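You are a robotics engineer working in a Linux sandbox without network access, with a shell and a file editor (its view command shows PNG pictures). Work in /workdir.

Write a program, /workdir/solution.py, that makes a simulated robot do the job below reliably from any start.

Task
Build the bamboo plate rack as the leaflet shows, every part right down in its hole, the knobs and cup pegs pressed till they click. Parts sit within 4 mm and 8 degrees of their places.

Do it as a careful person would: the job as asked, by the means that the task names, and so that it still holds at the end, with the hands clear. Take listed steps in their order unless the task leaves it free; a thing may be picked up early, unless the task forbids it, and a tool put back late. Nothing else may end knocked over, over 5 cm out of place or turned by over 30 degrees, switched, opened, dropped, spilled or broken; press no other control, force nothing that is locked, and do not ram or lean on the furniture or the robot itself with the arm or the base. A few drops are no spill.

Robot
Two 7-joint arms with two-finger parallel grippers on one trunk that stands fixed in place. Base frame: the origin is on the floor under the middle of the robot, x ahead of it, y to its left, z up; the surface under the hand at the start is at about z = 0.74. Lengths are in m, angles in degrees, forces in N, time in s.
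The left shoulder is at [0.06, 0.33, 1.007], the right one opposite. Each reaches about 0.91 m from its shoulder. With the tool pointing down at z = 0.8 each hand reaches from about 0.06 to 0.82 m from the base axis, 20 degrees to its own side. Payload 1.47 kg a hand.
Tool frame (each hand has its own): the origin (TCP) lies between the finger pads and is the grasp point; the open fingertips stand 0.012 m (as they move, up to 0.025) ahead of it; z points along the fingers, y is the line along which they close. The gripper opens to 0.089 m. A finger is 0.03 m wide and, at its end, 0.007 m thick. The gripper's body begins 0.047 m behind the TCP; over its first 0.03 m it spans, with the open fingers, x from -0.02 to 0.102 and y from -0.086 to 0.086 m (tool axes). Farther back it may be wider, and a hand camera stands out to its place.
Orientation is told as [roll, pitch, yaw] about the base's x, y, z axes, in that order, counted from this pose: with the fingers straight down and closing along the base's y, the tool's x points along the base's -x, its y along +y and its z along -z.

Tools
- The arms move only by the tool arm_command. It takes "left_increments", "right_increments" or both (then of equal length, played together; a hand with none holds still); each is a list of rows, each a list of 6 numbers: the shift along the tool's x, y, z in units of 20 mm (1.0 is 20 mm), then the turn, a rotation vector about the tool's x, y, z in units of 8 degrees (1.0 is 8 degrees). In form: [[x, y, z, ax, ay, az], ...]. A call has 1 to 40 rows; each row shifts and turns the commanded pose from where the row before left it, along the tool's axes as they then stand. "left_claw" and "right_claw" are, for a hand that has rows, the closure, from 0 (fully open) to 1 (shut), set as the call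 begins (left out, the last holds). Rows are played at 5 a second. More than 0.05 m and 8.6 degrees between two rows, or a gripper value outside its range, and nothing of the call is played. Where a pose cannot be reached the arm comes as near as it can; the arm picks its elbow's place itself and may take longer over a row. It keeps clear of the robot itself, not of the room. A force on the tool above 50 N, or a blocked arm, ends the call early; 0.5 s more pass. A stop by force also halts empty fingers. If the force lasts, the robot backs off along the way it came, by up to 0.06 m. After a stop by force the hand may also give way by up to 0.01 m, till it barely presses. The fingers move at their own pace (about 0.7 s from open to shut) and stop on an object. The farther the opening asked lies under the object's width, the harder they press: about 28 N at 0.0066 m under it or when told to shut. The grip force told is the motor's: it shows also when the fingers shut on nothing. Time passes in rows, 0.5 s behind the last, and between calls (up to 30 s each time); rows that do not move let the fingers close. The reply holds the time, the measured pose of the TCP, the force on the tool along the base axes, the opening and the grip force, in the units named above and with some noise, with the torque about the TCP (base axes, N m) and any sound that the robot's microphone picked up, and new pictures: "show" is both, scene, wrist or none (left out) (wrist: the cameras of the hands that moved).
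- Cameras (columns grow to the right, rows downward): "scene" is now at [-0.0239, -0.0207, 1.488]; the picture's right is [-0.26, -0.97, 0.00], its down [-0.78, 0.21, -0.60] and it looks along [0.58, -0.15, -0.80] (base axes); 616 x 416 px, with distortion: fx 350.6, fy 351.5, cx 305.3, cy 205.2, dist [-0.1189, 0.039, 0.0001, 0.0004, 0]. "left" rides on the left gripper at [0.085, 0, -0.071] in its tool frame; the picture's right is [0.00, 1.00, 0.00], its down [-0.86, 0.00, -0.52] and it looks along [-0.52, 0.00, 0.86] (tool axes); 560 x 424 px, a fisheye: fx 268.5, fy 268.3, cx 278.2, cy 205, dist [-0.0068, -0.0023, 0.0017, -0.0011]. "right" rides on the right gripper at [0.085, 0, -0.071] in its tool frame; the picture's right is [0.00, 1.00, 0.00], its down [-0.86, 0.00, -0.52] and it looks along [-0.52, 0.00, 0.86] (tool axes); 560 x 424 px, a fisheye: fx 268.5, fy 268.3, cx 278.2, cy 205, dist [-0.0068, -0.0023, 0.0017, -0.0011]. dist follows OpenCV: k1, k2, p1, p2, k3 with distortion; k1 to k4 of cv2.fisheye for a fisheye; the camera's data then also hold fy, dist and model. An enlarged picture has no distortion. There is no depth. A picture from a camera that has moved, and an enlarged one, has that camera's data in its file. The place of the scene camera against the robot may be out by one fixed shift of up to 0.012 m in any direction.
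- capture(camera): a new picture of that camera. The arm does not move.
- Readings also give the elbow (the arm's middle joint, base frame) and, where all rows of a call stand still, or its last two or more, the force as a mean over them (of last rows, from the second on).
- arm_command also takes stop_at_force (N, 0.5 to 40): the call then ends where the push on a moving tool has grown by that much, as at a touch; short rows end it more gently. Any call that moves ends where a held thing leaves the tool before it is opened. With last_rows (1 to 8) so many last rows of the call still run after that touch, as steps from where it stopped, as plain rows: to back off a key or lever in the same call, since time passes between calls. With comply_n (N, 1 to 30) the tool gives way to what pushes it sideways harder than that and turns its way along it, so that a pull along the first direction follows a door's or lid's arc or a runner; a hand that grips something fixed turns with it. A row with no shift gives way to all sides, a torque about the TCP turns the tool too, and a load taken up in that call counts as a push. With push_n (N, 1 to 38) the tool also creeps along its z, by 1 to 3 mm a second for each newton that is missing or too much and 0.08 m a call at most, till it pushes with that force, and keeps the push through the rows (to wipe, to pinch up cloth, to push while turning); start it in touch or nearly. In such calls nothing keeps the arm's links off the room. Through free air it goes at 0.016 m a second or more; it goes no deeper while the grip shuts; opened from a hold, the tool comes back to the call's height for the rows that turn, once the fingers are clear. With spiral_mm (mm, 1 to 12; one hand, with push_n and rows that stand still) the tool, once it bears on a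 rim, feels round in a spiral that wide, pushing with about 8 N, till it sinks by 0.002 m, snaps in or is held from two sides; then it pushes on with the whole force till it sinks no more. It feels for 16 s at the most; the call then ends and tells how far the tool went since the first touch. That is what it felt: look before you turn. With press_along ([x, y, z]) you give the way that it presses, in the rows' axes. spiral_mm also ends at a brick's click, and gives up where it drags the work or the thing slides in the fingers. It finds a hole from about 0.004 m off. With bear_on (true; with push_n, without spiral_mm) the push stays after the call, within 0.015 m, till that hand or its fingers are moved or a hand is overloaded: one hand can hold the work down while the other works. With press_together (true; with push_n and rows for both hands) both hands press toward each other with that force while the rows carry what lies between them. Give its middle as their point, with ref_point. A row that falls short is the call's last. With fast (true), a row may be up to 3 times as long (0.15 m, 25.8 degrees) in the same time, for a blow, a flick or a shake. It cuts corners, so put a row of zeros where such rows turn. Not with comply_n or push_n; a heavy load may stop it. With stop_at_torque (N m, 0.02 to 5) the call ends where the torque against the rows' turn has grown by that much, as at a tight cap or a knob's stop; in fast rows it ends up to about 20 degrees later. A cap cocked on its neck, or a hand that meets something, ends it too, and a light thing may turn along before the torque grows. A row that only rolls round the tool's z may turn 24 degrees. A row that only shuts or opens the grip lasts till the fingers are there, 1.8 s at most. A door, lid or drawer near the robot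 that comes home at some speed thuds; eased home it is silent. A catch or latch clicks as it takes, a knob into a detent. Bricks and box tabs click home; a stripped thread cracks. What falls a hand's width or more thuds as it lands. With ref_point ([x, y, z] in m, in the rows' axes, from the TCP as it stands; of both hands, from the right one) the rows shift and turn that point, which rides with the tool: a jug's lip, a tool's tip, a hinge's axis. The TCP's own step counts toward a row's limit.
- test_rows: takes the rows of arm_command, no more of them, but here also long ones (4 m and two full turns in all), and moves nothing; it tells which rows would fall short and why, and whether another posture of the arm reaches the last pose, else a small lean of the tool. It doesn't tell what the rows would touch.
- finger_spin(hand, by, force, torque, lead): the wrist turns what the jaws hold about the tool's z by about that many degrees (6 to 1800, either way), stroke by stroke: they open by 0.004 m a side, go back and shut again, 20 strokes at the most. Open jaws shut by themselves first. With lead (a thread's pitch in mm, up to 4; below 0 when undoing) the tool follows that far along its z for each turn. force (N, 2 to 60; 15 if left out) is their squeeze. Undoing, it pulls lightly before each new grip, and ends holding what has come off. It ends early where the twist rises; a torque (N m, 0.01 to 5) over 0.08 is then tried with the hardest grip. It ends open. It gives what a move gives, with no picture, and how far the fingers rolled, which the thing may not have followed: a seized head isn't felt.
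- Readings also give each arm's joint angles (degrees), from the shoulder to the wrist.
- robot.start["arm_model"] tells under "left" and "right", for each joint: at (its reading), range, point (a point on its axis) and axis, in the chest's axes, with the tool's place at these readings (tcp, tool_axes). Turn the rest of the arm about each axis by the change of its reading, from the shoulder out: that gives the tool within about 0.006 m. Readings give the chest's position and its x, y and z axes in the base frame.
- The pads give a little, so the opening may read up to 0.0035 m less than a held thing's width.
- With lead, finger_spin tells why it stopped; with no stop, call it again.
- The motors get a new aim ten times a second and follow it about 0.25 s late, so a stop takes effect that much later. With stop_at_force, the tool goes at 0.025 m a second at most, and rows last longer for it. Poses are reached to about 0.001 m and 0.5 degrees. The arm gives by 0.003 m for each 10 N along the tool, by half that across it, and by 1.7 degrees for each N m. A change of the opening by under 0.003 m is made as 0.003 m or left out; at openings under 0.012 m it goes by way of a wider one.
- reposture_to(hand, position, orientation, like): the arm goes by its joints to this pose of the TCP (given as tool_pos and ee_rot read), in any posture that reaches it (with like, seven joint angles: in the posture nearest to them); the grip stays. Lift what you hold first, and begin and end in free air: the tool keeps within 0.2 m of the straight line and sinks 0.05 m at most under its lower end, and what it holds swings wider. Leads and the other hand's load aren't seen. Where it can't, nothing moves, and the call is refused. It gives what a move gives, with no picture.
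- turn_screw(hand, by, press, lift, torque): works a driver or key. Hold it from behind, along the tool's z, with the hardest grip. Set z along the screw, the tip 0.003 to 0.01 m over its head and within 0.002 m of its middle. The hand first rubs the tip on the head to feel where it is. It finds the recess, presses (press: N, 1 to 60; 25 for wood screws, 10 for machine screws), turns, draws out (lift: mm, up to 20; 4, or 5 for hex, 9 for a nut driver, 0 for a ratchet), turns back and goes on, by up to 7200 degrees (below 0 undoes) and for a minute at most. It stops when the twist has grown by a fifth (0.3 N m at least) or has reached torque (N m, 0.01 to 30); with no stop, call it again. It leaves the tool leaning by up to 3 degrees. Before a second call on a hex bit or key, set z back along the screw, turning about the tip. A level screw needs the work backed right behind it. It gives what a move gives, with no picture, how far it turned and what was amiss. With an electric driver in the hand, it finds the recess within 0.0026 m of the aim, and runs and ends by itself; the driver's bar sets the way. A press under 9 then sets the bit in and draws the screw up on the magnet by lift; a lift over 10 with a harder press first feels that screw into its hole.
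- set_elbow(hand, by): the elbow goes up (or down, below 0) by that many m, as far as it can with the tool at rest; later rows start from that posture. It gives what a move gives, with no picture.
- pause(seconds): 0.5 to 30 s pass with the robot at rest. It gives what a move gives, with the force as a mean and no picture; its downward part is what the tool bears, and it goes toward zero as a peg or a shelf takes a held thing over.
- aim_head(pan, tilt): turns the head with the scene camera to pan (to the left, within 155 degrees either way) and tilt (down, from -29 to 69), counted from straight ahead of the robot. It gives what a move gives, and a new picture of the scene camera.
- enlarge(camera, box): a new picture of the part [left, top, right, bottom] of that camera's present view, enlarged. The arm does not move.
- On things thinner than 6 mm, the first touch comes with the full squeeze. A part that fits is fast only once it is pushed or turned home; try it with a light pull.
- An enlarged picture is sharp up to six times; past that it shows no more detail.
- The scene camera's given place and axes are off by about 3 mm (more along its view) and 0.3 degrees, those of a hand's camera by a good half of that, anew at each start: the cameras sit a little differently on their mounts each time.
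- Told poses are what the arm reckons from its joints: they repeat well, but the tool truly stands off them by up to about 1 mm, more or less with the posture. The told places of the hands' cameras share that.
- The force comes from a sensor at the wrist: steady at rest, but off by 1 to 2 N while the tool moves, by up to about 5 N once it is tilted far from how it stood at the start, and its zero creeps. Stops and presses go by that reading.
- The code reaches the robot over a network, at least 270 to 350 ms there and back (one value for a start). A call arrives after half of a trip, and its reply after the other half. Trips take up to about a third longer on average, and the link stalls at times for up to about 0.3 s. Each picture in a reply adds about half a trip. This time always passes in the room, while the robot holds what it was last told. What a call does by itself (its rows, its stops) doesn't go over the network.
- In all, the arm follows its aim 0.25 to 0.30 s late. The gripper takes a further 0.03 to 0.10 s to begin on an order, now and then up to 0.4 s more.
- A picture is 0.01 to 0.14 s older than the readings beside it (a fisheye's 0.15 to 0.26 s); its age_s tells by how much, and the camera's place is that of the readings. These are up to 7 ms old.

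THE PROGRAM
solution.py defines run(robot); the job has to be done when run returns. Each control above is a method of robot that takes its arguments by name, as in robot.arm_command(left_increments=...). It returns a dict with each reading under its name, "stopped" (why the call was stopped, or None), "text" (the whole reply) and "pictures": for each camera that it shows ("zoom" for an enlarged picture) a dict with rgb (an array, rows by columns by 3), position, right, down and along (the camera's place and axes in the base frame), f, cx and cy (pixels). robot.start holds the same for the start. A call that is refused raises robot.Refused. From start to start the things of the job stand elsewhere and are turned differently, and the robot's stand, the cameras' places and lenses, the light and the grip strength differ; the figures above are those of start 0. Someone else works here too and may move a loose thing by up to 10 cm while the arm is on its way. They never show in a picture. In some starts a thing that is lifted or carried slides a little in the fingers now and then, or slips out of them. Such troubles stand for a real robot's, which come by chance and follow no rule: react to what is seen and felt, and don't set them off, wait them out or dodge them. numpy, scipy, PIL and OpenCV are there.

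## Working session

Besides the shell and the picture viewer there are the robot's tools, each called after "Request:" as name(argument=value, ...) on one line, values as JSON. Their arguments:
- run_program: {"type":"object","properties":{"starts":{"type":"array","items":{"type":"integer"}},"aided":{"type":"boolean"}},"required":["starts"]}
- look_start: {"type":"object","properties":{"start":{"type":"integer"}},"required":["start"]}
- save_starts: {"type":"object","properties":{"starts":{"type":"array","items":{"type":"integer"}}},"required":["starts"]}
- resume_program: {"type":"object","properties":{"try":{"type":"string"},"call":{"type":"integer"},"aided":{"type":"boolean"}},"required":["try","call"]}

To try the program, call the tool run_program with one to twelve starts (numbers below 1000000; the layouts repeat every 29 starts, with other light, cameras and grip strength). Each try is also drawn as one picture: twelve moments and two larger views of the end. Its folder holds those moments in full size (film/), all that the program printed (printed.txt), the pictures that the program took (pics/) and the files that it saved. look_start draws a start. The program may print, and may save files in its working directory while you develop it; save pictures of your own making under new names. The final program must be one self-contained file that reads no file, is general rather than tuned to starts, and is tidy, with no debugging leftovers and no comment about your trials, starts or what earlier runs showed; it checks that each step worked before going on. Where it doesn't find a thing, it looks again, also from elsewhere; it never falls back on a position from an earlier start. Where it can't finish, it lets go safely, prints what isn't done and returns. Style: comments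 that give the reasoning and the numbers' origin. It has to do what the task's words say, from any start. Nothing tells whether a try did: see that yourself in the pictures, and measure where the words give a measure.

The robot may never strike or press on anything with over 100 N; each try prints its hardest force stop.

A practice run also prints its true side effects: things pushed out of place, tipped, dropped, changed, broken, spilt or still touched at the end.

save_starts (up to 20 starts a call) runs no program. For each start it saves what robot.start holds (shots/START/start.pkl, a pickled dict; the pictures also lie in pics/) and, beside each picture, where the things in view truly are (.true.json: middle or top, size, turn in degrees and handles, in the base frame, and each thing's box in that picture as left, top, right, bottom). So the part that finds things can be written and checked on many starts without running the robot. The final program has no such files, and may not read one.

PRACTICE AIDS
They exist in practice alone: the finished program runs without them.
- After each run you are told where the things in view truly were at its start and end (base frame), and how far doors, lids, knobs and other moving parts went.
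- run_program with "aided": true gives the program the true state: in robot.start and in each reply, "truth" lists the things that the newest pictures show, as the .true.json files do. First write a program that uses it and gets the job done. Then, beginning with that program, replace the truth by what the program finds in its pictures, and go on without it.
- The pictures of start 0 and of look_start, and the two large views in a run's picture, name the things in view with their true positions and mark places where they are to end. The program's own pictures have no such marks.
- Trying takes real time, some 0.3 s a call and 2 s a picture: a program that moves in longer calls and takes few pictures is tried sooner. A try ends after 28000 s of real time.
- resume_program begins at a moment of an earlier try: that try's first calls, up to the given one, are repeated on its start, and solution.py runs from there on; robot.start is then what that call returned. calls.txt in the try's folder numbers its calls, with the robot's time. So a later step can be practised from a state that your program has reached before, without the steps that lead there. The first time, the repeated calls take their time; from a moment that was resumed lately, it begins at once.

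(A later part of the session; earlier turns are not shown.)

```bash
cd /workdir && cat src/c_hand.py
```

```text
# ----------------------------------------------------------------------------
# The hands
# ----------------------------------------------------------------------------

WIDE_OPEN = 88.7 * MM
STILL = [0.0] * 6


class Trouble(Exception):
    """A step went wrong; `thing`, if given, has to be looked for again."""

    def __init__(self, text, thing=None):
        super().__init__(text)
        self.thing = thing


def tool(x=0.0, y=0.0, z=0.0, yaw=0.0, tilt=0.0, roll=0.0):
    """A tool pose. With all angles 0 the fingers point down and the camera is on the
    robot's side of them; tilt points the fingers away from the camera."""
    return pose(x, y, z, yaw, -tilt, roll) @ np.diag([-1.0, 1, -1, 1])


def fingertip(opening):
    """How far the fingertips stand ahead of the TCP: they swing on links, from 12 mm when
    wide open to 24.5 mm when nearly shut."""
    return 24.5 * MM - 12.5 * MM * ((opening - 8 * MM) / (WIDE_OPEN - 8 * MM)) ** 2


def hand_boxes(opening):
    """The hand as boxes (low and high corner) in the tool frame, measured in side views."""
    half, tip = opening / 2 / MM, fingertip(opening) / MM
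    finger = [((-16, half, tip - 14), (16, half + 8, tip)),
              ((-16, half, tip - 36), (16, half + 14, tip - 14)),
              ((-16, half + 3, -20), (16, half + 14, tip - 36)),        # set back behind the pad
              ((-14, half + 3, -42), (14, half + 32, -18)),             # knuckle
              ((-14, half + 3, -80), (14, min(half + 52, 90), -38))]    # links
    mirrored = [((a[0], -b[1], a[2]), (b[0], -a[1], b[2])) for a, b in finger]
    body = [((-24, -53, -65), (31, 53, -47)), ((-38, -53, -160), (38, 53, -65)),
            ((72, -15, -103), (112, 15, -66)),                          # camera
            ((-58, -15, -135), (90, 15, -85)),                          # its strut, and a block behind
            ((-60, -60, -300), (60, 60, -160))]                         # wrist
    return np.array(finger + mirrored + body) * MM


def box_gaps(boxes, points):
    """Distance of each point from the nearest box."""
    outside = np.maximum(np.maximum(boxes[:, 0] - points[:, None], points[:, None] - boxes[:, 1]), 0)
    return np.sqrt((outside ** 2).sum(axis=2).min(axis=1))


def clearance(T, opening, balls, load=None):
    """The least gap, up to 30 mm, between the balls and a hand at T with the balls `load` in it."""
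    local = apply(inv(T), balls[:, :3])
    near = (np.abs(local - [0.025, 0, -0.135]) < balls[:, 3:] + [0.12, 0.12, 0.195]).all(axis=1)
    gap = np.min(box_gaps(hand_boxes(opening), local[near]) - balls[near, 3], initial=30 * MM)
    if load is not None:
        bounds = np.array([[load[:, :3].min(axis=0), load[:, :3].max(axis=0)]])
        near = box_gaps(bounds, local) < balls[:, 3] + load[:, 3].max() + 30 * MM
        gap = min(gap, gap_between(np.c_[local, balls[:, 3]][near], load))
    return gap


def lowest(T, opening):
    """Height of the lowest corner of a hand at T."""
    return T[2, 3] + (hand_boxes(opening) * T[2, :3]).min(axis=1).sum(axis=1).min()


class Arm:
    """The arm's joints, from the model that the robot gives.

    Left to itself the arm lets its elbow wander with every long turn of the hand, till a joint
    meets its stop. So long ways go by the joints, between postures with the elbow straight up.
    """

    def __init__(self, model, chest):
        self.at, self.range = np.array(model["at"]) * DEG, np.array(model["range"]) * DEG
        self.points, self.axes = np.array(model["point"]) + chest, unit(np.array(model["axis"]))
        self.crosses = np.array([np.cross(np.eye(3), axis) for axis in self.axes])
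        self.tool = np.eye(4)
        self.tool[:3] = np.array([*model["tool_axes"], np.add(model["tcp"], chest)]).T
        self.shoulder = self.points[0]
        self.base = chain([*self.shoulder[:2], TABLE], self.shoulder, 0.09)     # the column under it, as balls

    def forward(self, joints):
        """The tool's pose, and a point on each joint's axis and that axis."""
        T, points, axes = np.eye(4), [], []
        for point, axis, cross, angle in zip(self.points, self.axes, self.crosses, joints - self.at):
            points.append(apply(T, point))
            axes.append(T[:3, :3] @ axis)
            link = np.eye(4)
            link[:3, :3] += np.sin(angle) * cross + (1 - np.cos(angle)) * cross @ cross
            link[:3, 3] = point - link[:3, :3] @ point
            T = T @ link
        return T @ self.tool, np.array(points), np.array(axes)

    def posture(self, T, near=None):
        """Joint angles for the pose T, or None: those reached from the posture `near`, or else those
        with the third joint, which swings the elbow aside, at 0."""
        free = (np.arange(7) != 2) | (near is not None)
        if near is None:
            near = np.array([0, 0, 0, 100, 0, 80, 0]) * DEG
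            offset = T[:3, 3] - 0.25 * T[:3, 2] - self.shoulder
            near[0] = np.arctan2(offset[1], offset[0]) * self.axes[0, 2]
            start, _, axes = self.forward(near)
            near[6] = yaw_of(T @ inv(start)) * axes[6, 2]
        joints = near.copy()
        for _ in range(15):
            now, points, axes = self.forward(joints)
            error = np.r_[T[:3, 3] - now[:3, 3], untwist(T @ inv(now))[3:]]
            if np.abs(error).max() < 0.3 * MM:
                if not free.all():        # a new posture may take the last joint either way round
                    joints[6] = (joints[6] + np.pi) % (2 * np.pi) - np.pi
                apart = np.linalg.norm(points[5] - self.shoulder * [1, -1, 1]) > 0.35     # from the other arm
                return joints if apart and self.slack(joints) > 0 and self.stretch(joints) < 0.644 else None
            jacobian = np.c_[np.cross(axes, now[:3, 3] - points), axes].T[:, free]
            step = np.linalg.solve(jacobian.T @ jacobian + 1e-5 * np.eye(free.sum()), jacobian.T @ error)
            joints[free] += step / max(np.abs(step).max() / 0.5, 1)
        return None

    def follows(self, poses):
        """Whether rows can lead through poses that are 5 degrees apart. Near a straight wrist they
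        can't: its joints then whirl round, and into their stops."""
        joints = self.posture(poses[0])
        for T in poses:
            before, joints = joints, self.posture(T, joints)
            if joints is None or self.slack(joints) < 12 * DEG or np.abs(joints - before).max() > 10 * DEG:
                return False
        return True

    def slack(self, joints):
        """The least angle that a joint has left to its stop."""
        return np.minimum(joints - self.range[:, 0], self.range[:, 1] - joints).min()

    def stretch(self, joints):
        """From shoulder to wrist; with the arm straight it is 0.65 m."""
        return np.linalg.norm(self.forward(joints)[1][5] - self.shoulder)

    def sweep(self, start, goal):
        """Tool poses, about 15 mm apart, as the joints go evenly from one posture to another."""
        count = int(np.abs((goal - start) * [0.7, 0.7, 0.4, 0.5, 0.3, 0.3, 0.11]).sum() / (20 * MM)) + 2
        return [self.forward(joints)[0] for joints in np.linspace(start, goal, count)]


class Hand:
    """One arm with its gripper and camera.

    The robot takes steps from the pose it was last told, so that pose is tracked in `aim`.
    """

    def __init__(self, robot, side):
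        self.robot, self.side, self.reply = robot, side, robot.start
        self.sign = 1 if side == "left" else -1
        self.arm = Arm(robot.start["arm_model"][side], robot.start["chest position"])
        self.aim = self.now
        self.lens = {k: v for k, v in robot.start["pictures"][side].items() if k != "rgb"}
        self.mount = inv(self.now) @ View(robot.start["pictures"][side]).told
        self.correction = np.eye(4)       # of the camera's told pose; see Job.calibrate
        self.claw = 0.0
        self.clicked = False              # whether a click was heard since this was last cleared
        self.load = None                  # the part that is held,
        self.held = None                  # its pose in the tool frame,
        self.source = None                # its pose over the place that it was taken from,
        self.width = None                 # and its width between the pads

    @property
    def now(self):
        roll, pitch, yaw = np.array(self.reply[self.side + "_ee_rot"]) * DEG
        return tool(*self.reply[self.side + "_tool_pos"], yaw, -pitch, roll)

    @property
    def joints(self):
        return np.array(self.reply[self.side + "_joint angles"]) * DEG

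    @property
    def opening(self):
        return self.reply[self.side + "_width"]

    def holds(self):
        """The opening may read up to 3.5 mm under a held thing's width."""
        return -4.5 * MM < self.opening - self.width < 3.5 * MM

    def note(self, reply):
        self.reply = reply
        self.clicked |= "snap" in reply["text"]
        if self.load is not None and not self.holds():
            part, self.load, self.aim = self.load, None, self.now
            self.play([STILL] * 3)        # or the robot would end the next move for the lost part
            if self.opening > 3 * MM:     # it still hangs on somehow, so set it down
                self.feel(moved(self.aim, z=TABLE - lowest(self.aim, self.opening)), 3)
            self.grip(max(self.width, self.opening + 5 * MM))
            part.come_loose(self.now @ self.held)
            raise Trouble(f"the {part.name} has slipped out of the fingers", part)

    def rows(self, goals, step):
        """The robot's rows (units of 20 mm and 8 degrees) straight from `aim` through the goals."""
        poses = [self.aim]
        for goal in goals:
            start = poses[-1]
            way = untwist(inv(start) @ goal)
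            count = max(np.linalg.norm(way[:3]) / step, np.linalg.norm(way[3:]) / (5 * DEG), 1e-3)
            poses += [start @ twist(share * way) for share in span(0, 1, 1 / count)[1:]]
        return [(untwist(inv(a) @ b) / np.repeat([20 * MM, 8 * DEG], 3)).tolist() for a, b in zip(poses, poses[1:])]

    def play(self, rows, **options):
        options.update({self.side + "_increments": rows, self.side + "_claw": self.claw})
        self.note(self.robot.arm_command(**options))
        if "out of reach" in self.reply["text"]:
            self.aim = self.now
            raise Trouble(f"the {self.side} arm can't reach its goal")
        return self.reply["stopped"]

    def arrive(self, goal):
        """Checks the end of a move. The arm lands within about 1 mm, but after a hard press its
        aim may be up to 6 mm off the one that is tracked here."""
        miss = untwist(inv(goal) @ self.now)
        self.aim = goal
        if self.reply["stopped"] or np.linalg.norm(miss[:3]) > 12 * MM or np.linalg.norm(miss[3:]) > 4 * DEG:
            self.aim = self.now
            raise Trouble(f"the {self.side} hand fell short of its goal ({self.reply['stopped']})")

    def move(self, *goals, step=30 * MM, settle=0):
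        """Straight through free air. Two rows to settle bring the arm to rest for a picture."""
        rows = self.rows(goals, step) + [STILL] * settle
        any(self.play(rows[k:k + 40]) for k in range(0, len(rows), 40))
        self.arrive(goals[-1])

    def land(self, goal):
        """Straight to rest at goal, in free air, where the reading shows what the aim truly is."""
        self.move(goal, settle=2)
        if np.linalg.norm((self.now - goal)[:3, 3]) > 1.5 * MM:
            self.aim = self.now
            self.move(goal, settle=2)

    def swing(self, goal, joints):
        """To goal by the joints."""
        angles = Rotation.from_matrix((goal @ inv(tool()))[:3, :3]).as_euler("xyz", degrees=True)
        try:
            self.note(self.robot.reposture_to(hand=self.side, position=goal[:3, 3].tolist(),
                                              orientation=angles.tolist(), like=(joints / DEG).tolist()))
        except self.robot.Refused:        # then the same way in two halves, or a short way by rows
            if np.abs(joints - self.joints).max() > 40 * DEG:
                half = (joints + self.joints) / 2
                self.swing(self.arm.forward(half)[0], half)
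                self.swing(goal, joints)
            else:
                self.move(*self.arm.sweep(self.joints, joints)[1:-1], goal)
        self.arrive(goal)

    def raise_elbow(self):
        """Brings the elbow back up where rows have let it wander aside."""
        if abs(self.joints[2]) > 25 * DEG:
            self.note(self.robot.set_elbow(hand=self.side, by=0.3))

    def feel(self, goal, force, step=2 * MM):
        """Straight toward goal till the push has grown by `force`; tells whether it did.

        The arm stops 0.25 s late and gives 0.3 mm a newton: at 2 mm a row that adds 8 N.
        """
        start, rows = self.aim, self.rows([goal], step)
        touched = any(self.play(rows[k:k + 40], stop_at_force=force) for k in range(0, len(rows), 40))
        self.aim = goal
        if touched:                       # the aim then stays on the line, level with the tool
            along = unit(goal[:3, 3] - start[:3, 3])
            self.aim = moved(goal, *along * ((self.now[:3, 3] - goal[:3, 3]) @ along))
        return touched

    def spiral(self, width):
        """From a touch on a rim, feels round for the hole and sinks into it."""
        self.play([STILL] * 2, push_n=9, spiral_mm=width / MM, press_along=(-self.aim[2, :3]).tolist())
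        self.aim = self.now
        if not self.reply["stopped"]:     # it still pushes; a stop by force makes it ease off
            self.feel(moved(self.aim, z=-20 * MM), 2)

    def press(self, line, force, done):
        """Pushes straight down from a touch till `done()` or till the push reaches `force`.

        The arm yields by 0.7 mm a newton, and a third as much outward, which would tip a post
        over. So it presses by small steps, and each brings the tool back over the pose `line`.
        """
        inward = unit(self.arm.shoulder[:2] - line[:2, 3])
        idle = self.reply[self.side + "_force"][2]
        for _ in range(20):
            if done() or self.reply[self.side + "_force"][2] - idle > force:
                break
            drift = untwist(inv(moved(line, z=self.now[2, 3] - line[2, 3])) @ self.now)
            goal = moved(self.aim @ twist(-0.7 * drift), *inward * 0.8 * MM, -2.5 * MM)
            if self.play(self.rows([goal], 5 * MM) + [STILL] * 2):
                self.aim = self.now
                break
            self.aim = goal
        self.move(moved(line, z=self.now[2, 3] - line[2, 3]), step=5 * MM, settle=1)

    def set_opening(self, opening):
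        """Takes effect with the next move."""
        self.claw = float(np.clip(1 - opening / WIDE_OPEN, 0, 1))

    def grip(self, opening):
        self.set_opening(opening)
        self.play([STILL] * 3)

    def look(self):
        return View(self.robot.capture(camera=self.side)["pictures"][self.side], self.correction)

    def zoom(self, points):
        """An enlarged picture that takes in the points, as far as the camera sees them."""
        pixels = to_pixels(self.lens, apply(inv(self.now @ self.mount @ self.correction), points))
        size = np.array([560, 424])
        low, high = np.clip(pixels.min(axis=0), 0, size), np.clip(pixels.max(axis=0), 0, size)
        half = int(np.clip((high - low).max() / 2 + 8, 45, 150))
        u, v = np.clip((low + high) / 2, half, size - half).astype(int).tolist()
        reply = self.robot.enlarge(camera=self.side, box=[u - half, v - half, u + half, v + half])
        return View(reply["pictures"]["zoom"], self.correction)
```

```bash
cd /workdir && sed -n 1,460p src/d_job.py
```

```text
# ----------------------------------------------------------------------------
# The parts, and how each is taken
# ----------------------------------------------------------------------------

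# pose: the tool in the part's frame; width: between the pads; cost: how much it is disliked
Grip = namedtuple("Grip", "pose width cost", defaults=[0])


def upright_grips(lowest_corner, width, tilts, yaw=0):
    """Grips from above that keep the pads' lowest corner that many mm over the part's foot."""
    tip = fingertip(width * MM)
    return [Grip(tool(z=lowest_corner * MM + tip * np.cos(t) + 16 * MM * abs(np.sin(t)), yaw=yaw * DEG, tilt=t),
                 width * MM) for t in np.array(tilts) * DEG]


def lying_grips(places, width, depths, yaw=0, tilts=(0, 20, 35, -20, -35), leans=(90,), turns=(0,), cost=0):
    """Grips from above of a part that is turned about its z and then laid over by those angles.

    The pads reach one of the `depths` below one of the `places` on the part; all in mm. The first
    of each is the best.
    """
    grips = []
    for place, depth, lean, turn, half_turn in product(places, depths, leans, turns, (0, 180)):
        lying = pose(pitch=lean * DEG) @ pose(yaw=turn * DEG) @ pose(*np.negative(place) * MM)
        dislike = cost + (place != places[0]) + (depth != depths[0]) + (lean != leans[0])
        grips += [Grip(inv(lying) @ grip.pose, grip.width, dislike)
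                  for grip in upright_grips(-depth, width, tilts, yaw + half_turn)]
    return grips


class Kind:
    """What is known of a kind of part; sizes in mm.

    turns: the turns about its z that leave it alike.  depth: how far it goes into its seat.
    hover: height of its foot over the seat's rim for the last look.  catch: how far over its
    seat it stands once it is safely in its hole.  clicks: whether it has to be pressed home.
    outline: what is fitted in pictures.  spread: the opening with which the fingertips push on it.
    """

    def __init__(self, name, shape, grips, turns, depth, hover, catch, clicks=False, outline=None, spread=0):
        self.name, self.shape, self.outline, self.grips = name, shape, outline or shape, grips
        self.turns, self.clicks = [pose(yaw=a * DEG) for a in turns], clicks
        self.depth, self.hover, self.catch, self.spread = depth * MM, hover * MM, catch * MM, spread * MM
        # Tool poses for a push on its top; tilted fingers push with their lowest edge.
        yaw = yaw_of(grips[0].pose @ inv(tool()))
        self.pushes = [tool(yaw=yaw, tilt=t * DEG) @ pose(x=-15 * MM * np.sign(t), z=-fingertip(self.spread) - MM)
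                       for t in (0, 8, 15, 22)]


ANY_TURN, HALF_TURNS = range(0, 360, 15), (0, 180)
TILTS = (0, 8, 15, 22, 30)   # a tilt adds reach, and keeps the wrist off the leaflet
POSTS = Kind("post", POST, upright_grips(74, 18, TILTS), ANY_TURN, 18, 20, 9)
# The rail is taken by its middle, or beside that if something is in the way there.
RAIL_GRIPS = [Grip(pose(y=y * MM) @ grip.pose, grip.width, 3 * bool(y))
              for grip in upright_grips(3, 26, (0, 8, 15, -8), yaw=90) for y in (0, 40, -40)]
RAILS = Kind("cup rail", RAIL, RAIL_GRIPS, HALF_TURNS, 24, 12, 12, outline=Holes(RAIL.post_holes + RAIL.peg_holes))
# Knobs and pegs slide in as far as their snap, 2 mm and 5 mm over the seat.
KNOBS = Kind("knob", KNOB, upright_grips(2.5, 24, TILTS), ANY_TURN, 8, 25, 4.5, clicks=True)
PEGS = Kind("cup peg", PEG, upright_grips(20, 14, TILTS), ANY_TURN, 11, 18, 8, clicks=True)
# A hoop's round bar lies 9 mm behind the fingertips. The hand is rolled about the bar, or its
# camera would see the hoop edge-on.
HOOPS = Kind("hoop", HOOP, [Grip(tool(z=HOOP.bar, tilt=t * DEG, roll=r * DEG) @ pose(z=-15 * MM), 8 * MM)
                            for r in (-20, -12, 12, 20) for t in (0, 10, -10)], HALF_TURNS, 16, 15, 8)
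# In a tight corner the pot is pinched by its wall, 16 mm deep; the flat pads stay 11 mm apart there.
WALL_GRIPS = [Grip(tool(0, y * MM, 77 * MM, tilt=t * DEG) @ pose(z=-16 * MM), 11 * MM, 2)
              for y in (19.5, -19.5) for t in (0, 12, 22)]
POTS = Kind("pot", POT, upright_grips(55, 50, (0, 10, 20)) + WALL_GRIPS, ANY_TURN, 16, 25, 8, spread=42)


def rolls(grip_pose):
    """Poses of the tool, 5 degrees apart, as it rolls round a hoop's bar to 20 degrees short of upright."""
    bar, roll = pose(z=HOOP.bar), np.arctan2(grip_pose[1, 2], -grip_pose[2, 2])
    return [bar @ pose(roll=angle - roll) @ inv(bar) @ grip_pose
            for angle in span(roll, np.sign(roll) * 20 * DEG, 5 * DEG)]


# For a part that has fallen over: its grips, and the lean at which it is set down again. From
# there a knob and the rail drop onto their bases, and the hand needn't turn so far. A grip of
# endless cost serves only to lay the part down better, as for a knob that rests on its dome.
RIGHTING = {
    POSTS: (lying_grips([(0, 0, z) for z in (75, 95, 45, 20)], 18, (7, 3)), 0),
    RAILS: (lying_grips([(0, y, 8) for y in (0, 60, -60)], 16, (-3, -7), 90, [0])
            + lying_grips([(0, y, 8) for y in (0, 60, -60)], 16, (-3, -7), 90, [0], (70, 110), cost=np.inf), 45),
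    KNOBS: (lying_grips([(0, 0, 11)], 24, (10, 4)) + lying_grips([(0, 0, 6)], 24, [4], 0, [0], [135], cost=np.inf), 30),
    PEGS: (lying_grips([(0, 0, z) for z in (40, 55, 25)], 14, (5, 2.5)), 0),
    HOOPS: (lying_grips([(x, 0, 89) for x in (0, 15, -15)], 8, [2], 90, [0], (90, 70, 50), [90])
            + lying_grips([(x, 0, 89) for x in (0, 20, -20)], 8, [2], 90, [0], (110, 130, 150), [90], np.inf)
            + lying_grips([(x, 0, z) for x in (40, -40) for z in (50, 20)], 8, [2], 0, (0, 20, -20), [90],
                          (90, 65, 115), np.inf), 0),
    POTS: (lying_grips([(0, 0, 45)], 50, (16, 8)), 0)}


class Thing:
    """Something on the bench. It may sit on another thing, and then moves with that.

    finder(views, region) gives its (score, pose); a score under `sure` calls for another look.
    """

    def __init__(self, name, balls, finder=None, sure=0.0):
        self.name, self.balls, self.finder, self.sure = name, balls, finder, sure
        self.parent = self.local = self.kind = None
        self.astray = False               # whether it was put in badly or has fallen

    @property
    def pose(self):
        return self.local if self.parent is None else self.parent.pose @ self.local

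    @pose.setter
    def pose(self, T):
        self.local = T if self.parent is None else inv(self.parent.pose) @ T


class Part(Thing):
    def __init__(self, kind, finder=None, sure=0.0):
        super().__init__(kind.name, kind.shape.balls, finder, sure)
        self.kind = kind
        self.sunk = 0.0                   # how deep it stands in a hole
        self.seat = None                  # the seat that it was put in
        self.misses = []                  # poses of the tool at which a grip of it failed

    @property
    def lies(self):
        return lean_of(self.pose) > 35 * DEG

    def come_loose(self, T, sunk=0.0):
        self.stand_in(None, T, sunk)
        self.seat, self.astray = None, True

    def stand_in(self, parent, local, sunk):
        self.parent, self.local, self.sunk = parent, local, sunk
        return self


def level(T, z):
    return pose(T[0, 3], T[1, 3], z, yaw_of(T))


# ----------------------------------------------------------------------------
# The bench: where things are, and how the hands get about between them
# ----------------------------------------------------------------------------

BENCH = ((0.2, 0.85), (-0.7, 0.55))       # the part of the bench that the arms reach
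LOOKOUT = 1.08                            # height of the TCP for wide looks: over the leaflet
# Each hand's wide looks (x, y), for the first search and for a second from elsewhere.
LOOKOUTS = {"left": [[(0.38, 0.36), (0.42, 0.1)], [(0.46, 0.26), (0.34, 0.04)]],
            "right": [[(0.36, -0.46), (0.42, -0.22)], [(0.46, -0.38), (0.34, -0.08)]]}


class Bench:
    def __init__(self, robot):
        self.left, self.right = self.hands = Hand(robot, "left"), Hand(robot, "right")
        # Each `sure` lies midway between the thing's score and that of anything else on the bench.
        self.frame = Thing("frame", FRAME_BALLS, find_frame, 0.55)
        self.leaflet = Thing("leaflet", np.vstack([LEAFLET_BALLS, WALL_BALLS]), self.find_leaflet, 0.3)
        self.rail = Part(RAILS, find_rail, 0.6)
        self.things = []
        self.ground = None                # lines round all that stood on the bench at first

    def find_leaflet(self, views, _):
        """It stands close behind the frame."""
        return find_leaflet(views, self.frame.pose[:2, 3:] + [[0.09, 0.3], [-0.25, 0.15]])

    def add_knob(self, views):
        def finder(views, region):
            return find_knob(views, region, [t.pose for t in self.things if t.kind is KNOBS and t is not knob])

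        knob = Part(KNOBS, finder, 0.33)
        self.add(knob, views)

    def add_stand(self, name, balls, items, sure, views):
        def finder(views, region):
            return find_stand(views, region, [(p.kind.shape, p.local) for p in parts if p.parent is stand])

        stand = Thing(name, balls, finder, sure)
        parts = [Part(kind).stand_in(stand, spot, STAND_TOP - spot[2, 3]) for kind, spot in items]
        self.add(stand, views)
        self.things += parts

    def add(self, thing, views):
        score, thing.pose = thing.finder(views, BENCH)
        if score < thing.sure and not self.find_again(thing, near=False):
            raise Trouble(f"the {thing.name} can't be found")
        self.things.append(thing)

    def survey(self):
        for hand in self.hands:
            hand.swing(self.rest(hand), hand.arm.posture(self.rest(hand)))
        left, right = [self.wide_views(hand, LOOKOUTS[hand.side][0]) for hand in self.hands]
        for thing in (self.frame, self.leaflet, self.rail):
            self.add(thing, left[1:] + right[1:])
        self.add_stand("hoop stand", HOOP_STAND_BALLS, [(HOOPS, s) for s in HOOP_SPOTS], 0.3, left)
        self.add_stand("peg stand", PEG_STAND_BALLS,
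                       [(POSTS, s) for s in POST_SPOTS] + [(PEGS, s) for s in PEG_SPOTS], 0.4, right)
        self.add_knob(left + right)
        self.add_knob(left + right)
        self.add(Part(POTS, find_pot, 0.5), left + right)
        points = [apply(thing.pose, thing.balls[:, :3]) for thing in self.things if thing is not self.leaflet]
        self.ground = ConvexHull(np.vstack(points)[:, :2]).equations

    def look_for(self, thing):
        """Finds a thing that was missed. A part that hasn't simply been moved was knocked askew."""
        if not thing.astray:
            before, found = thing.pose, self.find_again(thing.parent or thing)
            if thing.kind and np.linalg.norm((thing.pose - before)[:2, 3]) < 8 * MM:
                thing.come_loose(thing.pose)
            elif not found:
                raise Trouble(f"the {thing.name} can't be found")
        if thing.astray:
            self.find_fallen(thing)

    def find_again(self, thing, near=True):
        """Looks within 13 cm of the thing's place (it may be moved by 10), then over the whole
        bench from elsewhere, and last from close by at the likeliest place; tells if it is found."""
        likeliest = thing.pose
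        for closely in [True] * near + [False, True]:
            if closely:
                spot = likeliest[:2, 3]
                hand, middle = self.lookout(spot)
                aside = 0.06 * unit(middle - hand.arm.shoulder[:2])[::-1] * [1, -1]
                views, region = self.wide_views(hand, [middle + aside, middle - aside]), spot[:, None] + [-0.13, 0.13]
            else:
                views, region = [v for h in self.hands for v in self.wide_views(h, LOOKOUTS[h.side][1])], BENCH
            score, likeliest = thing.finder(views, region)
            if score >= thing.sure:
                thing.pose = likeliest
                return True
        return False

    def find_fallen(self, part):
        """Looks from three sides at where a part fell, and else at the likeliest place on the
        bench. It may lie anyhow: its colour gives some poses, and its edges decide among them."""
        kind, spot = part.kind, part.pose @ pose(z=part.kind.shape.height / 2)
        for attempt in range(4):
            (hand, middle), views = self.lookout(spot[:2, 3]), []
            for wind in (30, 120, 210):
                self.travel(hand, self.facing(hand, *middle, 1.02, wind * DEG), WIDE_OPEN)
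                views.append(hand.zoom(ring(*spot[:2, 3], FRAME_TOP, 0.2, 8)))
                views[-1].hidden = self.hider(hand, part)
            fit = self.fit_fallen(part, views, spot[:2, 3:] + [-0.15, 0.15])
            if fit.support > 0.65:        # true finds have 0.7 to 1, chance likenesses up to 0.6
                part.come_loose(fit.pose)
                before, spot = spot, fit.pose @ pose(z=kind.shape.height / 2)
                if np.linalg.norm((spot - before)[:2, 3]) < 0.09:      # else not all three saw it well
                    return
            else:
                views = [v for h in self.hands for v in self.wide_views(h, LOOKOUTS[h.side][attempt % 2])]
                self.mark_strays(part, views)
                spot = find_stray(views, kind.shape, BENCH, 1)[0][1]
        raise Trouble(f"the fallen {part.name} can't be found")

    def mark_strays(self, part, views):
        """Marks what has the part's colour and isn't a known thing; returns those things' balls."""
        colour = part.kind.shape.look
        known = [placed_balls(t.pose, t.balls) for t in self.things
                 if t is self.leaflet or t.kind and t.kind.shape.look == colour and t is not part]
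        known = np.vstack(known + [placed_balls(self.frame.pose, FRAME_WOOD)] * (colour == "wood"))
        for view in views:
            mark_strays(view, colour, known)
        return known

    def fit_fallen(self, part, views, region):
        shape, known = part.kind.shape, self.mark_strays(part, views)

        def free(T):                      # else it is a known thing that looks like the part
            return gap_between(placed_balls(T, part.balls), known) > -6 * MM and stray_share(views, shape, T) > 0.06

        found = [T for _, T in find_stray(views, shape, region, 12)]
        guesses = sorted(found[:30], key=lambda T: not free(T))[:14]
        guesses += [tip_stray(views, shape, T) for T in guesses[:6]] + [T for T in found if T[2, 2] > 0.9][:3]
        reach = 12 * MM if shape is RAIL else 4 * MM
        fits = [Fit(views, shape, T, [3 * MM] * 3 + [4 * DEG] * 3, {0: reach, 1: reach, 2: 6 * MM},
                    pose(*apply(T, [0, 0, shape.height / 2]))) for T in guesses]
        best = max(fits, key=lambda fit: (free(fit.pose), fit.support + sum(map(fit.contrast, views))))
        best.support *= free(best.pose)
        if shape in (RAIL, KNOB):
            best.pose = which_way_up(views, shape, best.pose)
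        if lean_of(best.pose) < 6 * DEG and abs(best.pose[2, 3] - TABLE) < 5 * MM:
            best.pose = level(best.pose, TABLE)
        elif isinstance(shape, Turned):   # turn its x downward
            best.pose = best.pose @ pose(yaw=np.arctan2(-best.pose[2, 1], -best.pose[2, 0]))
        return best

    def lookout(self, spot):
        """The nearer hand, and a place for it near the spot, well within reach and before the leaflet."""
        hand = min(self.hands, key=lambda h: np.linalg.norm(spot - h.arm.shoulder[:2]))
        away = spot - hand.arm.shoulder[:2]
        middle = hand.arm.shoulder[:2] + unit(away) * np.clip(np.linalg.norm(away) - 0.04, 0.3, 0.52)
        limit = self.leaflet.pose[0, 3] - 0.08 if self.leaflet in self.things else 0.43
        return hand, np.minimum(middle, [limit, 1])

    def wide_views(self, hand, spots):
        views = []
        for x, y in spots:
            self.travel(hand, self.facing(hand, x, y, LOOKOUT), None if hand.load else WIDE_OPEN)
            views.append(hand.look())
        return views

    def calibrate(self, hand):
        """A camera sits up to 3 mm off its told place, and the holes have 0.5 mm of play. So the
        frame's holes are seen from three sides, and one pose of the frame and one correction
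        of the camera are fitted to all three pictures."""
        holes, matches = Holes(frame_holes()), []
        away = self.frame.pose[:2, 3] - hand.arm.shoulder[:2]
        spot = hand.arm.shoulder[:2] + unit(away) * min(np.linalg.norm(away) - 0.04, 0.6)
        for wind, z in ((30, 0.97), (120, 0.97), (210, 1.0)):
            self.travel(hand, self.facing(hand, *spot, z, wind * DEG), WIDE_OPEN)
            view = hand.zoom(apply(self.frame.pose, holes.points))
            view.hidden = self.hider(hand, self.frame)
            fit = Fit([view], holes, self.frame.pose, (5 * MM, 5 * MM, 3 * MM, 0.5 * DEG, 0.5 * DEG, 3 * DEG),
                      {0: 12 * MM, 1: 12 * MM, 5: 3 * DEG})
            found = level(fit.pose, FRAME_TOP)
            if fit.support < 0.6 or (matches and np.linalg.norm((found - self.frame.pose)[:2, 3]) > 8 * MM):
                raise Trouble("the frame isn't where it was", self.frame)
            matches += fit.matches
            self.frame.pose = found

        def errors(x):
            frame, residuals = self.frame.pose @ pose(x[0], x[1], 0, x[2]), []
            for (view, points, pixels, across), slip in zip(matches, x[9:].reshape(-1, 6)):
                seen = view.project(apply(frame, points), view.told @ twist(x[3:9]) @ twist(slip))
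                residuals.append(((seen - pixels) * across).sum(axis=1) / 0.6)
            # The mount errs by about 2 mm and 0.2 degrees, the arm by 0.3 mm from pose to pose.
            prior = [2 * MM] * 3 + [0.2 * DEG] * 3 + ([0.3 * MM] * 3 + [0.04 * DEG] * 3) * len(matches)
            return np.concatenate(residuals + [x[3:] / prior])

        x = least_squares(errors, np.zeros(9 + 6 * len(matches)), x_scale=MM).x
        hand.correction = twist(x[3:9])
        self.frame.pose = self.frame.pose @ pose(x[0], x[1], 0, x[2])

    def obstacles(self, *skip):
        skip += tuple(hand.load for hand in self.hands)
        things = [placed_balls(t.pose, t.balls) for t in self.things if t not in skip]
        return np.vstack(things + [hand.arm.base for hand in self.hands])

    def hider(self, hand, *skip, floor=0.0):
        """What the hand's camera can't see: behind the fingers, behind other things, under `floor`."""
        balls, to_tool = self.obstacles(*skip), inv(hand.now)
        if hand.load is not None and hand.load not in skip:
            balls = np.vstack([balls, placed_balls(hand.now @ hand.held, hand.load.balls)])
        boxes = hand_boxes(hand.opening - 2 * MM)[:11]    # narrower: an outline along the pads tells nothing

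        def hidden(eye, points):
            ends = np.vstack([points, eye])
            near = balls[box_gaps(np.array([[ends.min(axis=0), ends.max(axis=0)]]), balls[:, :3]) < balls[:, 3]]
            rays, centres = unit(points - eye), near[:, :3] - eye
            ahead = np.minimum(rays @ centres.T, np.linalg.norm(points - eye, axis=1)[:, None])
            behind_ball = ((centres ** 2).sum(axis=1) + ahead * (ahead - 2 * rays @ centres.T) < near[:, 3] ** 2)
            start = apply(to_tool, eye)
            share = (boxes - start) / (apply(to_tool, points) - start + 1e-9)[:, None, None]
            enter, leave = share.min(axis=2).max(axis=2), share.max(axis=2).min(axis=2)
            return behind_ball.any(axis=1) | ((enter < leave) & (enter < 1)).any(axis=1) | (points[:, 2] < floor)

        return hidden

    def facing(self, hand, x, y, z, wind=30 * DEG):
        """Fingers down, the camera toward the shoulder but `wind` short of the last joint's stop."""
        return tool(x, y, z, np.arctan2(y - hand.arm.shoulder[1], x - hand.arm.shoulder[0]) + hand.sign * wind)

    def rest(self, hand):
        return self.facing(hand, 0.36, 0.44 * hand.sign, LOOKOUT)

    def route(self, hand, goal, opening=None):
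        """The lowest clear way up, across and down, drawn back from the leaflet if need be, as a
        list of (pose, joints) from the top of the way up to the top of the way down; or None."""
        balls, arm = self.obstacles(), hand.arm
        load = None if hand.load is None else placed_balls(hand.held, hand.load.balls[::2])

        def room(T, opening=hand.opening):            # a swing may also dip toward the bench
            low = min(lowest(T, opening), np.inf if load is None else bottom(T, load))
            return min(clearance(T, opening, balls, load), low - TABLE)

        def way_up(height):               # at full stretch the hand can only rise by drawing in
            for inward in (0, 0.03, 0.06):
                shift = np.r_[inward * unit(arm.shoulder[:2] - hand.aim[:2, 3]), max(height - hand.aim[2, 3], 0)]
                joints = arm.posture(moved(hand.aim, *shift), hand.joints)
                if joints is not None and (not inward or all(
                        room(moved(hand.aim, *some)) > 3 * MM for some in span(0 * shift, shift, 10 * MM)[1:])):
                    return moved(hand.aim, *shift), joints
            return None, None

        # The arm model is good to 6 mm in the middle of a swing and exact at its ends.
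        best_gap, best = 0.5 * MM, None
        for height in span(min(hand.aim[2, 3], goal[2, 3]), 1.16, 20 * MM):
            b = moved(goal, z=max(height - goal[2, 3], 0))
            (a, first), last = way_up(height), arm.posture(b)
            if first is None or last is None:
                continue
            end_gap = min(room(a), room(b), room(b, opening or hand.opening))
            for back in (0, 0.06, 0.12):
                if end_gap <= best_gap:
                    break
                stops = [(a, first), (b, last)]
                if back:
                    via = moved(arm.forward((first + last) / 2)[0], x=-back)
                    stops.insert(1, (via, arm.posture(via)))
                    if stops[1][1] is None:
                        continue
                way = [T for (_, p), (_, q) in zip(stops, stops[1:]) for T in arm.sweep(p, q)]
                gap = min(room(T) - min(k, len(way) - 1 - k, 4) * (1.5 * MM + back / 200) for k, T in enumerate(way))
                if gap > best_gap:
                    best_gap, best = gap, stops
                if gap >= 15 * MM:
                    return stops
        return best

    def travel(self, hand, goal, opening=None):
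        """To a pose in free air, with the other hand at rest; empty fingers are set to `opening`
        on the way down."""
        other = self.left if hand is self.right else self.right
        if np.linalg.norm((other.aim - self.rest(other))[:3, 3]) > 0.02:
            self.go(other, self.rest(other))
        self.go(hand, goal, opening)

    def go(self, hand, goal, opening=None):
        turn = np.linalg.norm(untwist(goal @ inv(hand.aim))[3:])
        if np.linalg.norm((goal - hand.aim)[:2, 3]) > 15 * MM or turn > 10 * DEG:
            hand.raise_elbow()
            stops = self.route(hand, goal, opening)
            if stops is None:
                raise Trouble(f"the {hand.side} hand has no clear way")
            if np.linalg.norm(stops[0][0] - hand.aim) > MM:
                hand.move(stops[0][0])
            for stop in stops[1:]:
                hand.swing(*stop)
        if opening is not None:
            hand.set_opening(opening)
        hand.land(goal)


def strain(hand, T, rise, opening, balls):
    """How awkward it is for the hand to come down by `rise` to T; inf if it can't.

    It counts gaps under 15 mm, an arm near its full stretch, joints within 25 degrees of their
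    stops, the tool's lean, and a little for winding up the wrist.
    """
    if lowest(T, opening) < TABLE + 1.5 * MM:
        return np.inf
    gap = np.inf
    for z in (0, 20, 45, 70, 95, 120):    # all the way up, or a leaning hand would lift the rail
        gap = min(gap, clearance(moved(T, z=z * MM), opening, balls))
        if gap < MM:
            return np.inf
    low = hand.arm.posture(T)
    high = None if low is None else hand.arm.posture(moved(T, z=rise + 20 * MM), low)
    if high is None:
        return np.inf
    slack = min(hand.arm.slack(low), hand.arm.slack(high))
    if slack < 6 * DEG:
        return np.inf
    return (4 * max(1 - gap / (15 * MM), 0) ** 2 + max((hand.arm.stretch(high) - 0.61) / 0.025, 0) ** 2
            + 2 * max(1 - slack / (25 * DEG), 0) ** 2 + (lean_of(T @ inv(tool())) / (30 * DEG)) ** 2
            + 0.2 * (1 - abs(low[6]) / np.pi) ** 2)


def rise_over(part, T, opening):
    """How far over the pose T the hand waits, so that the fingertips clear the part by 12 mm."""
    top = placed_balls(part.pose, part.balls)[:, 2:].sum(axis=1).max()
    return max(top + 12 * MM - lowest(T, opening), 30 * MM)
```

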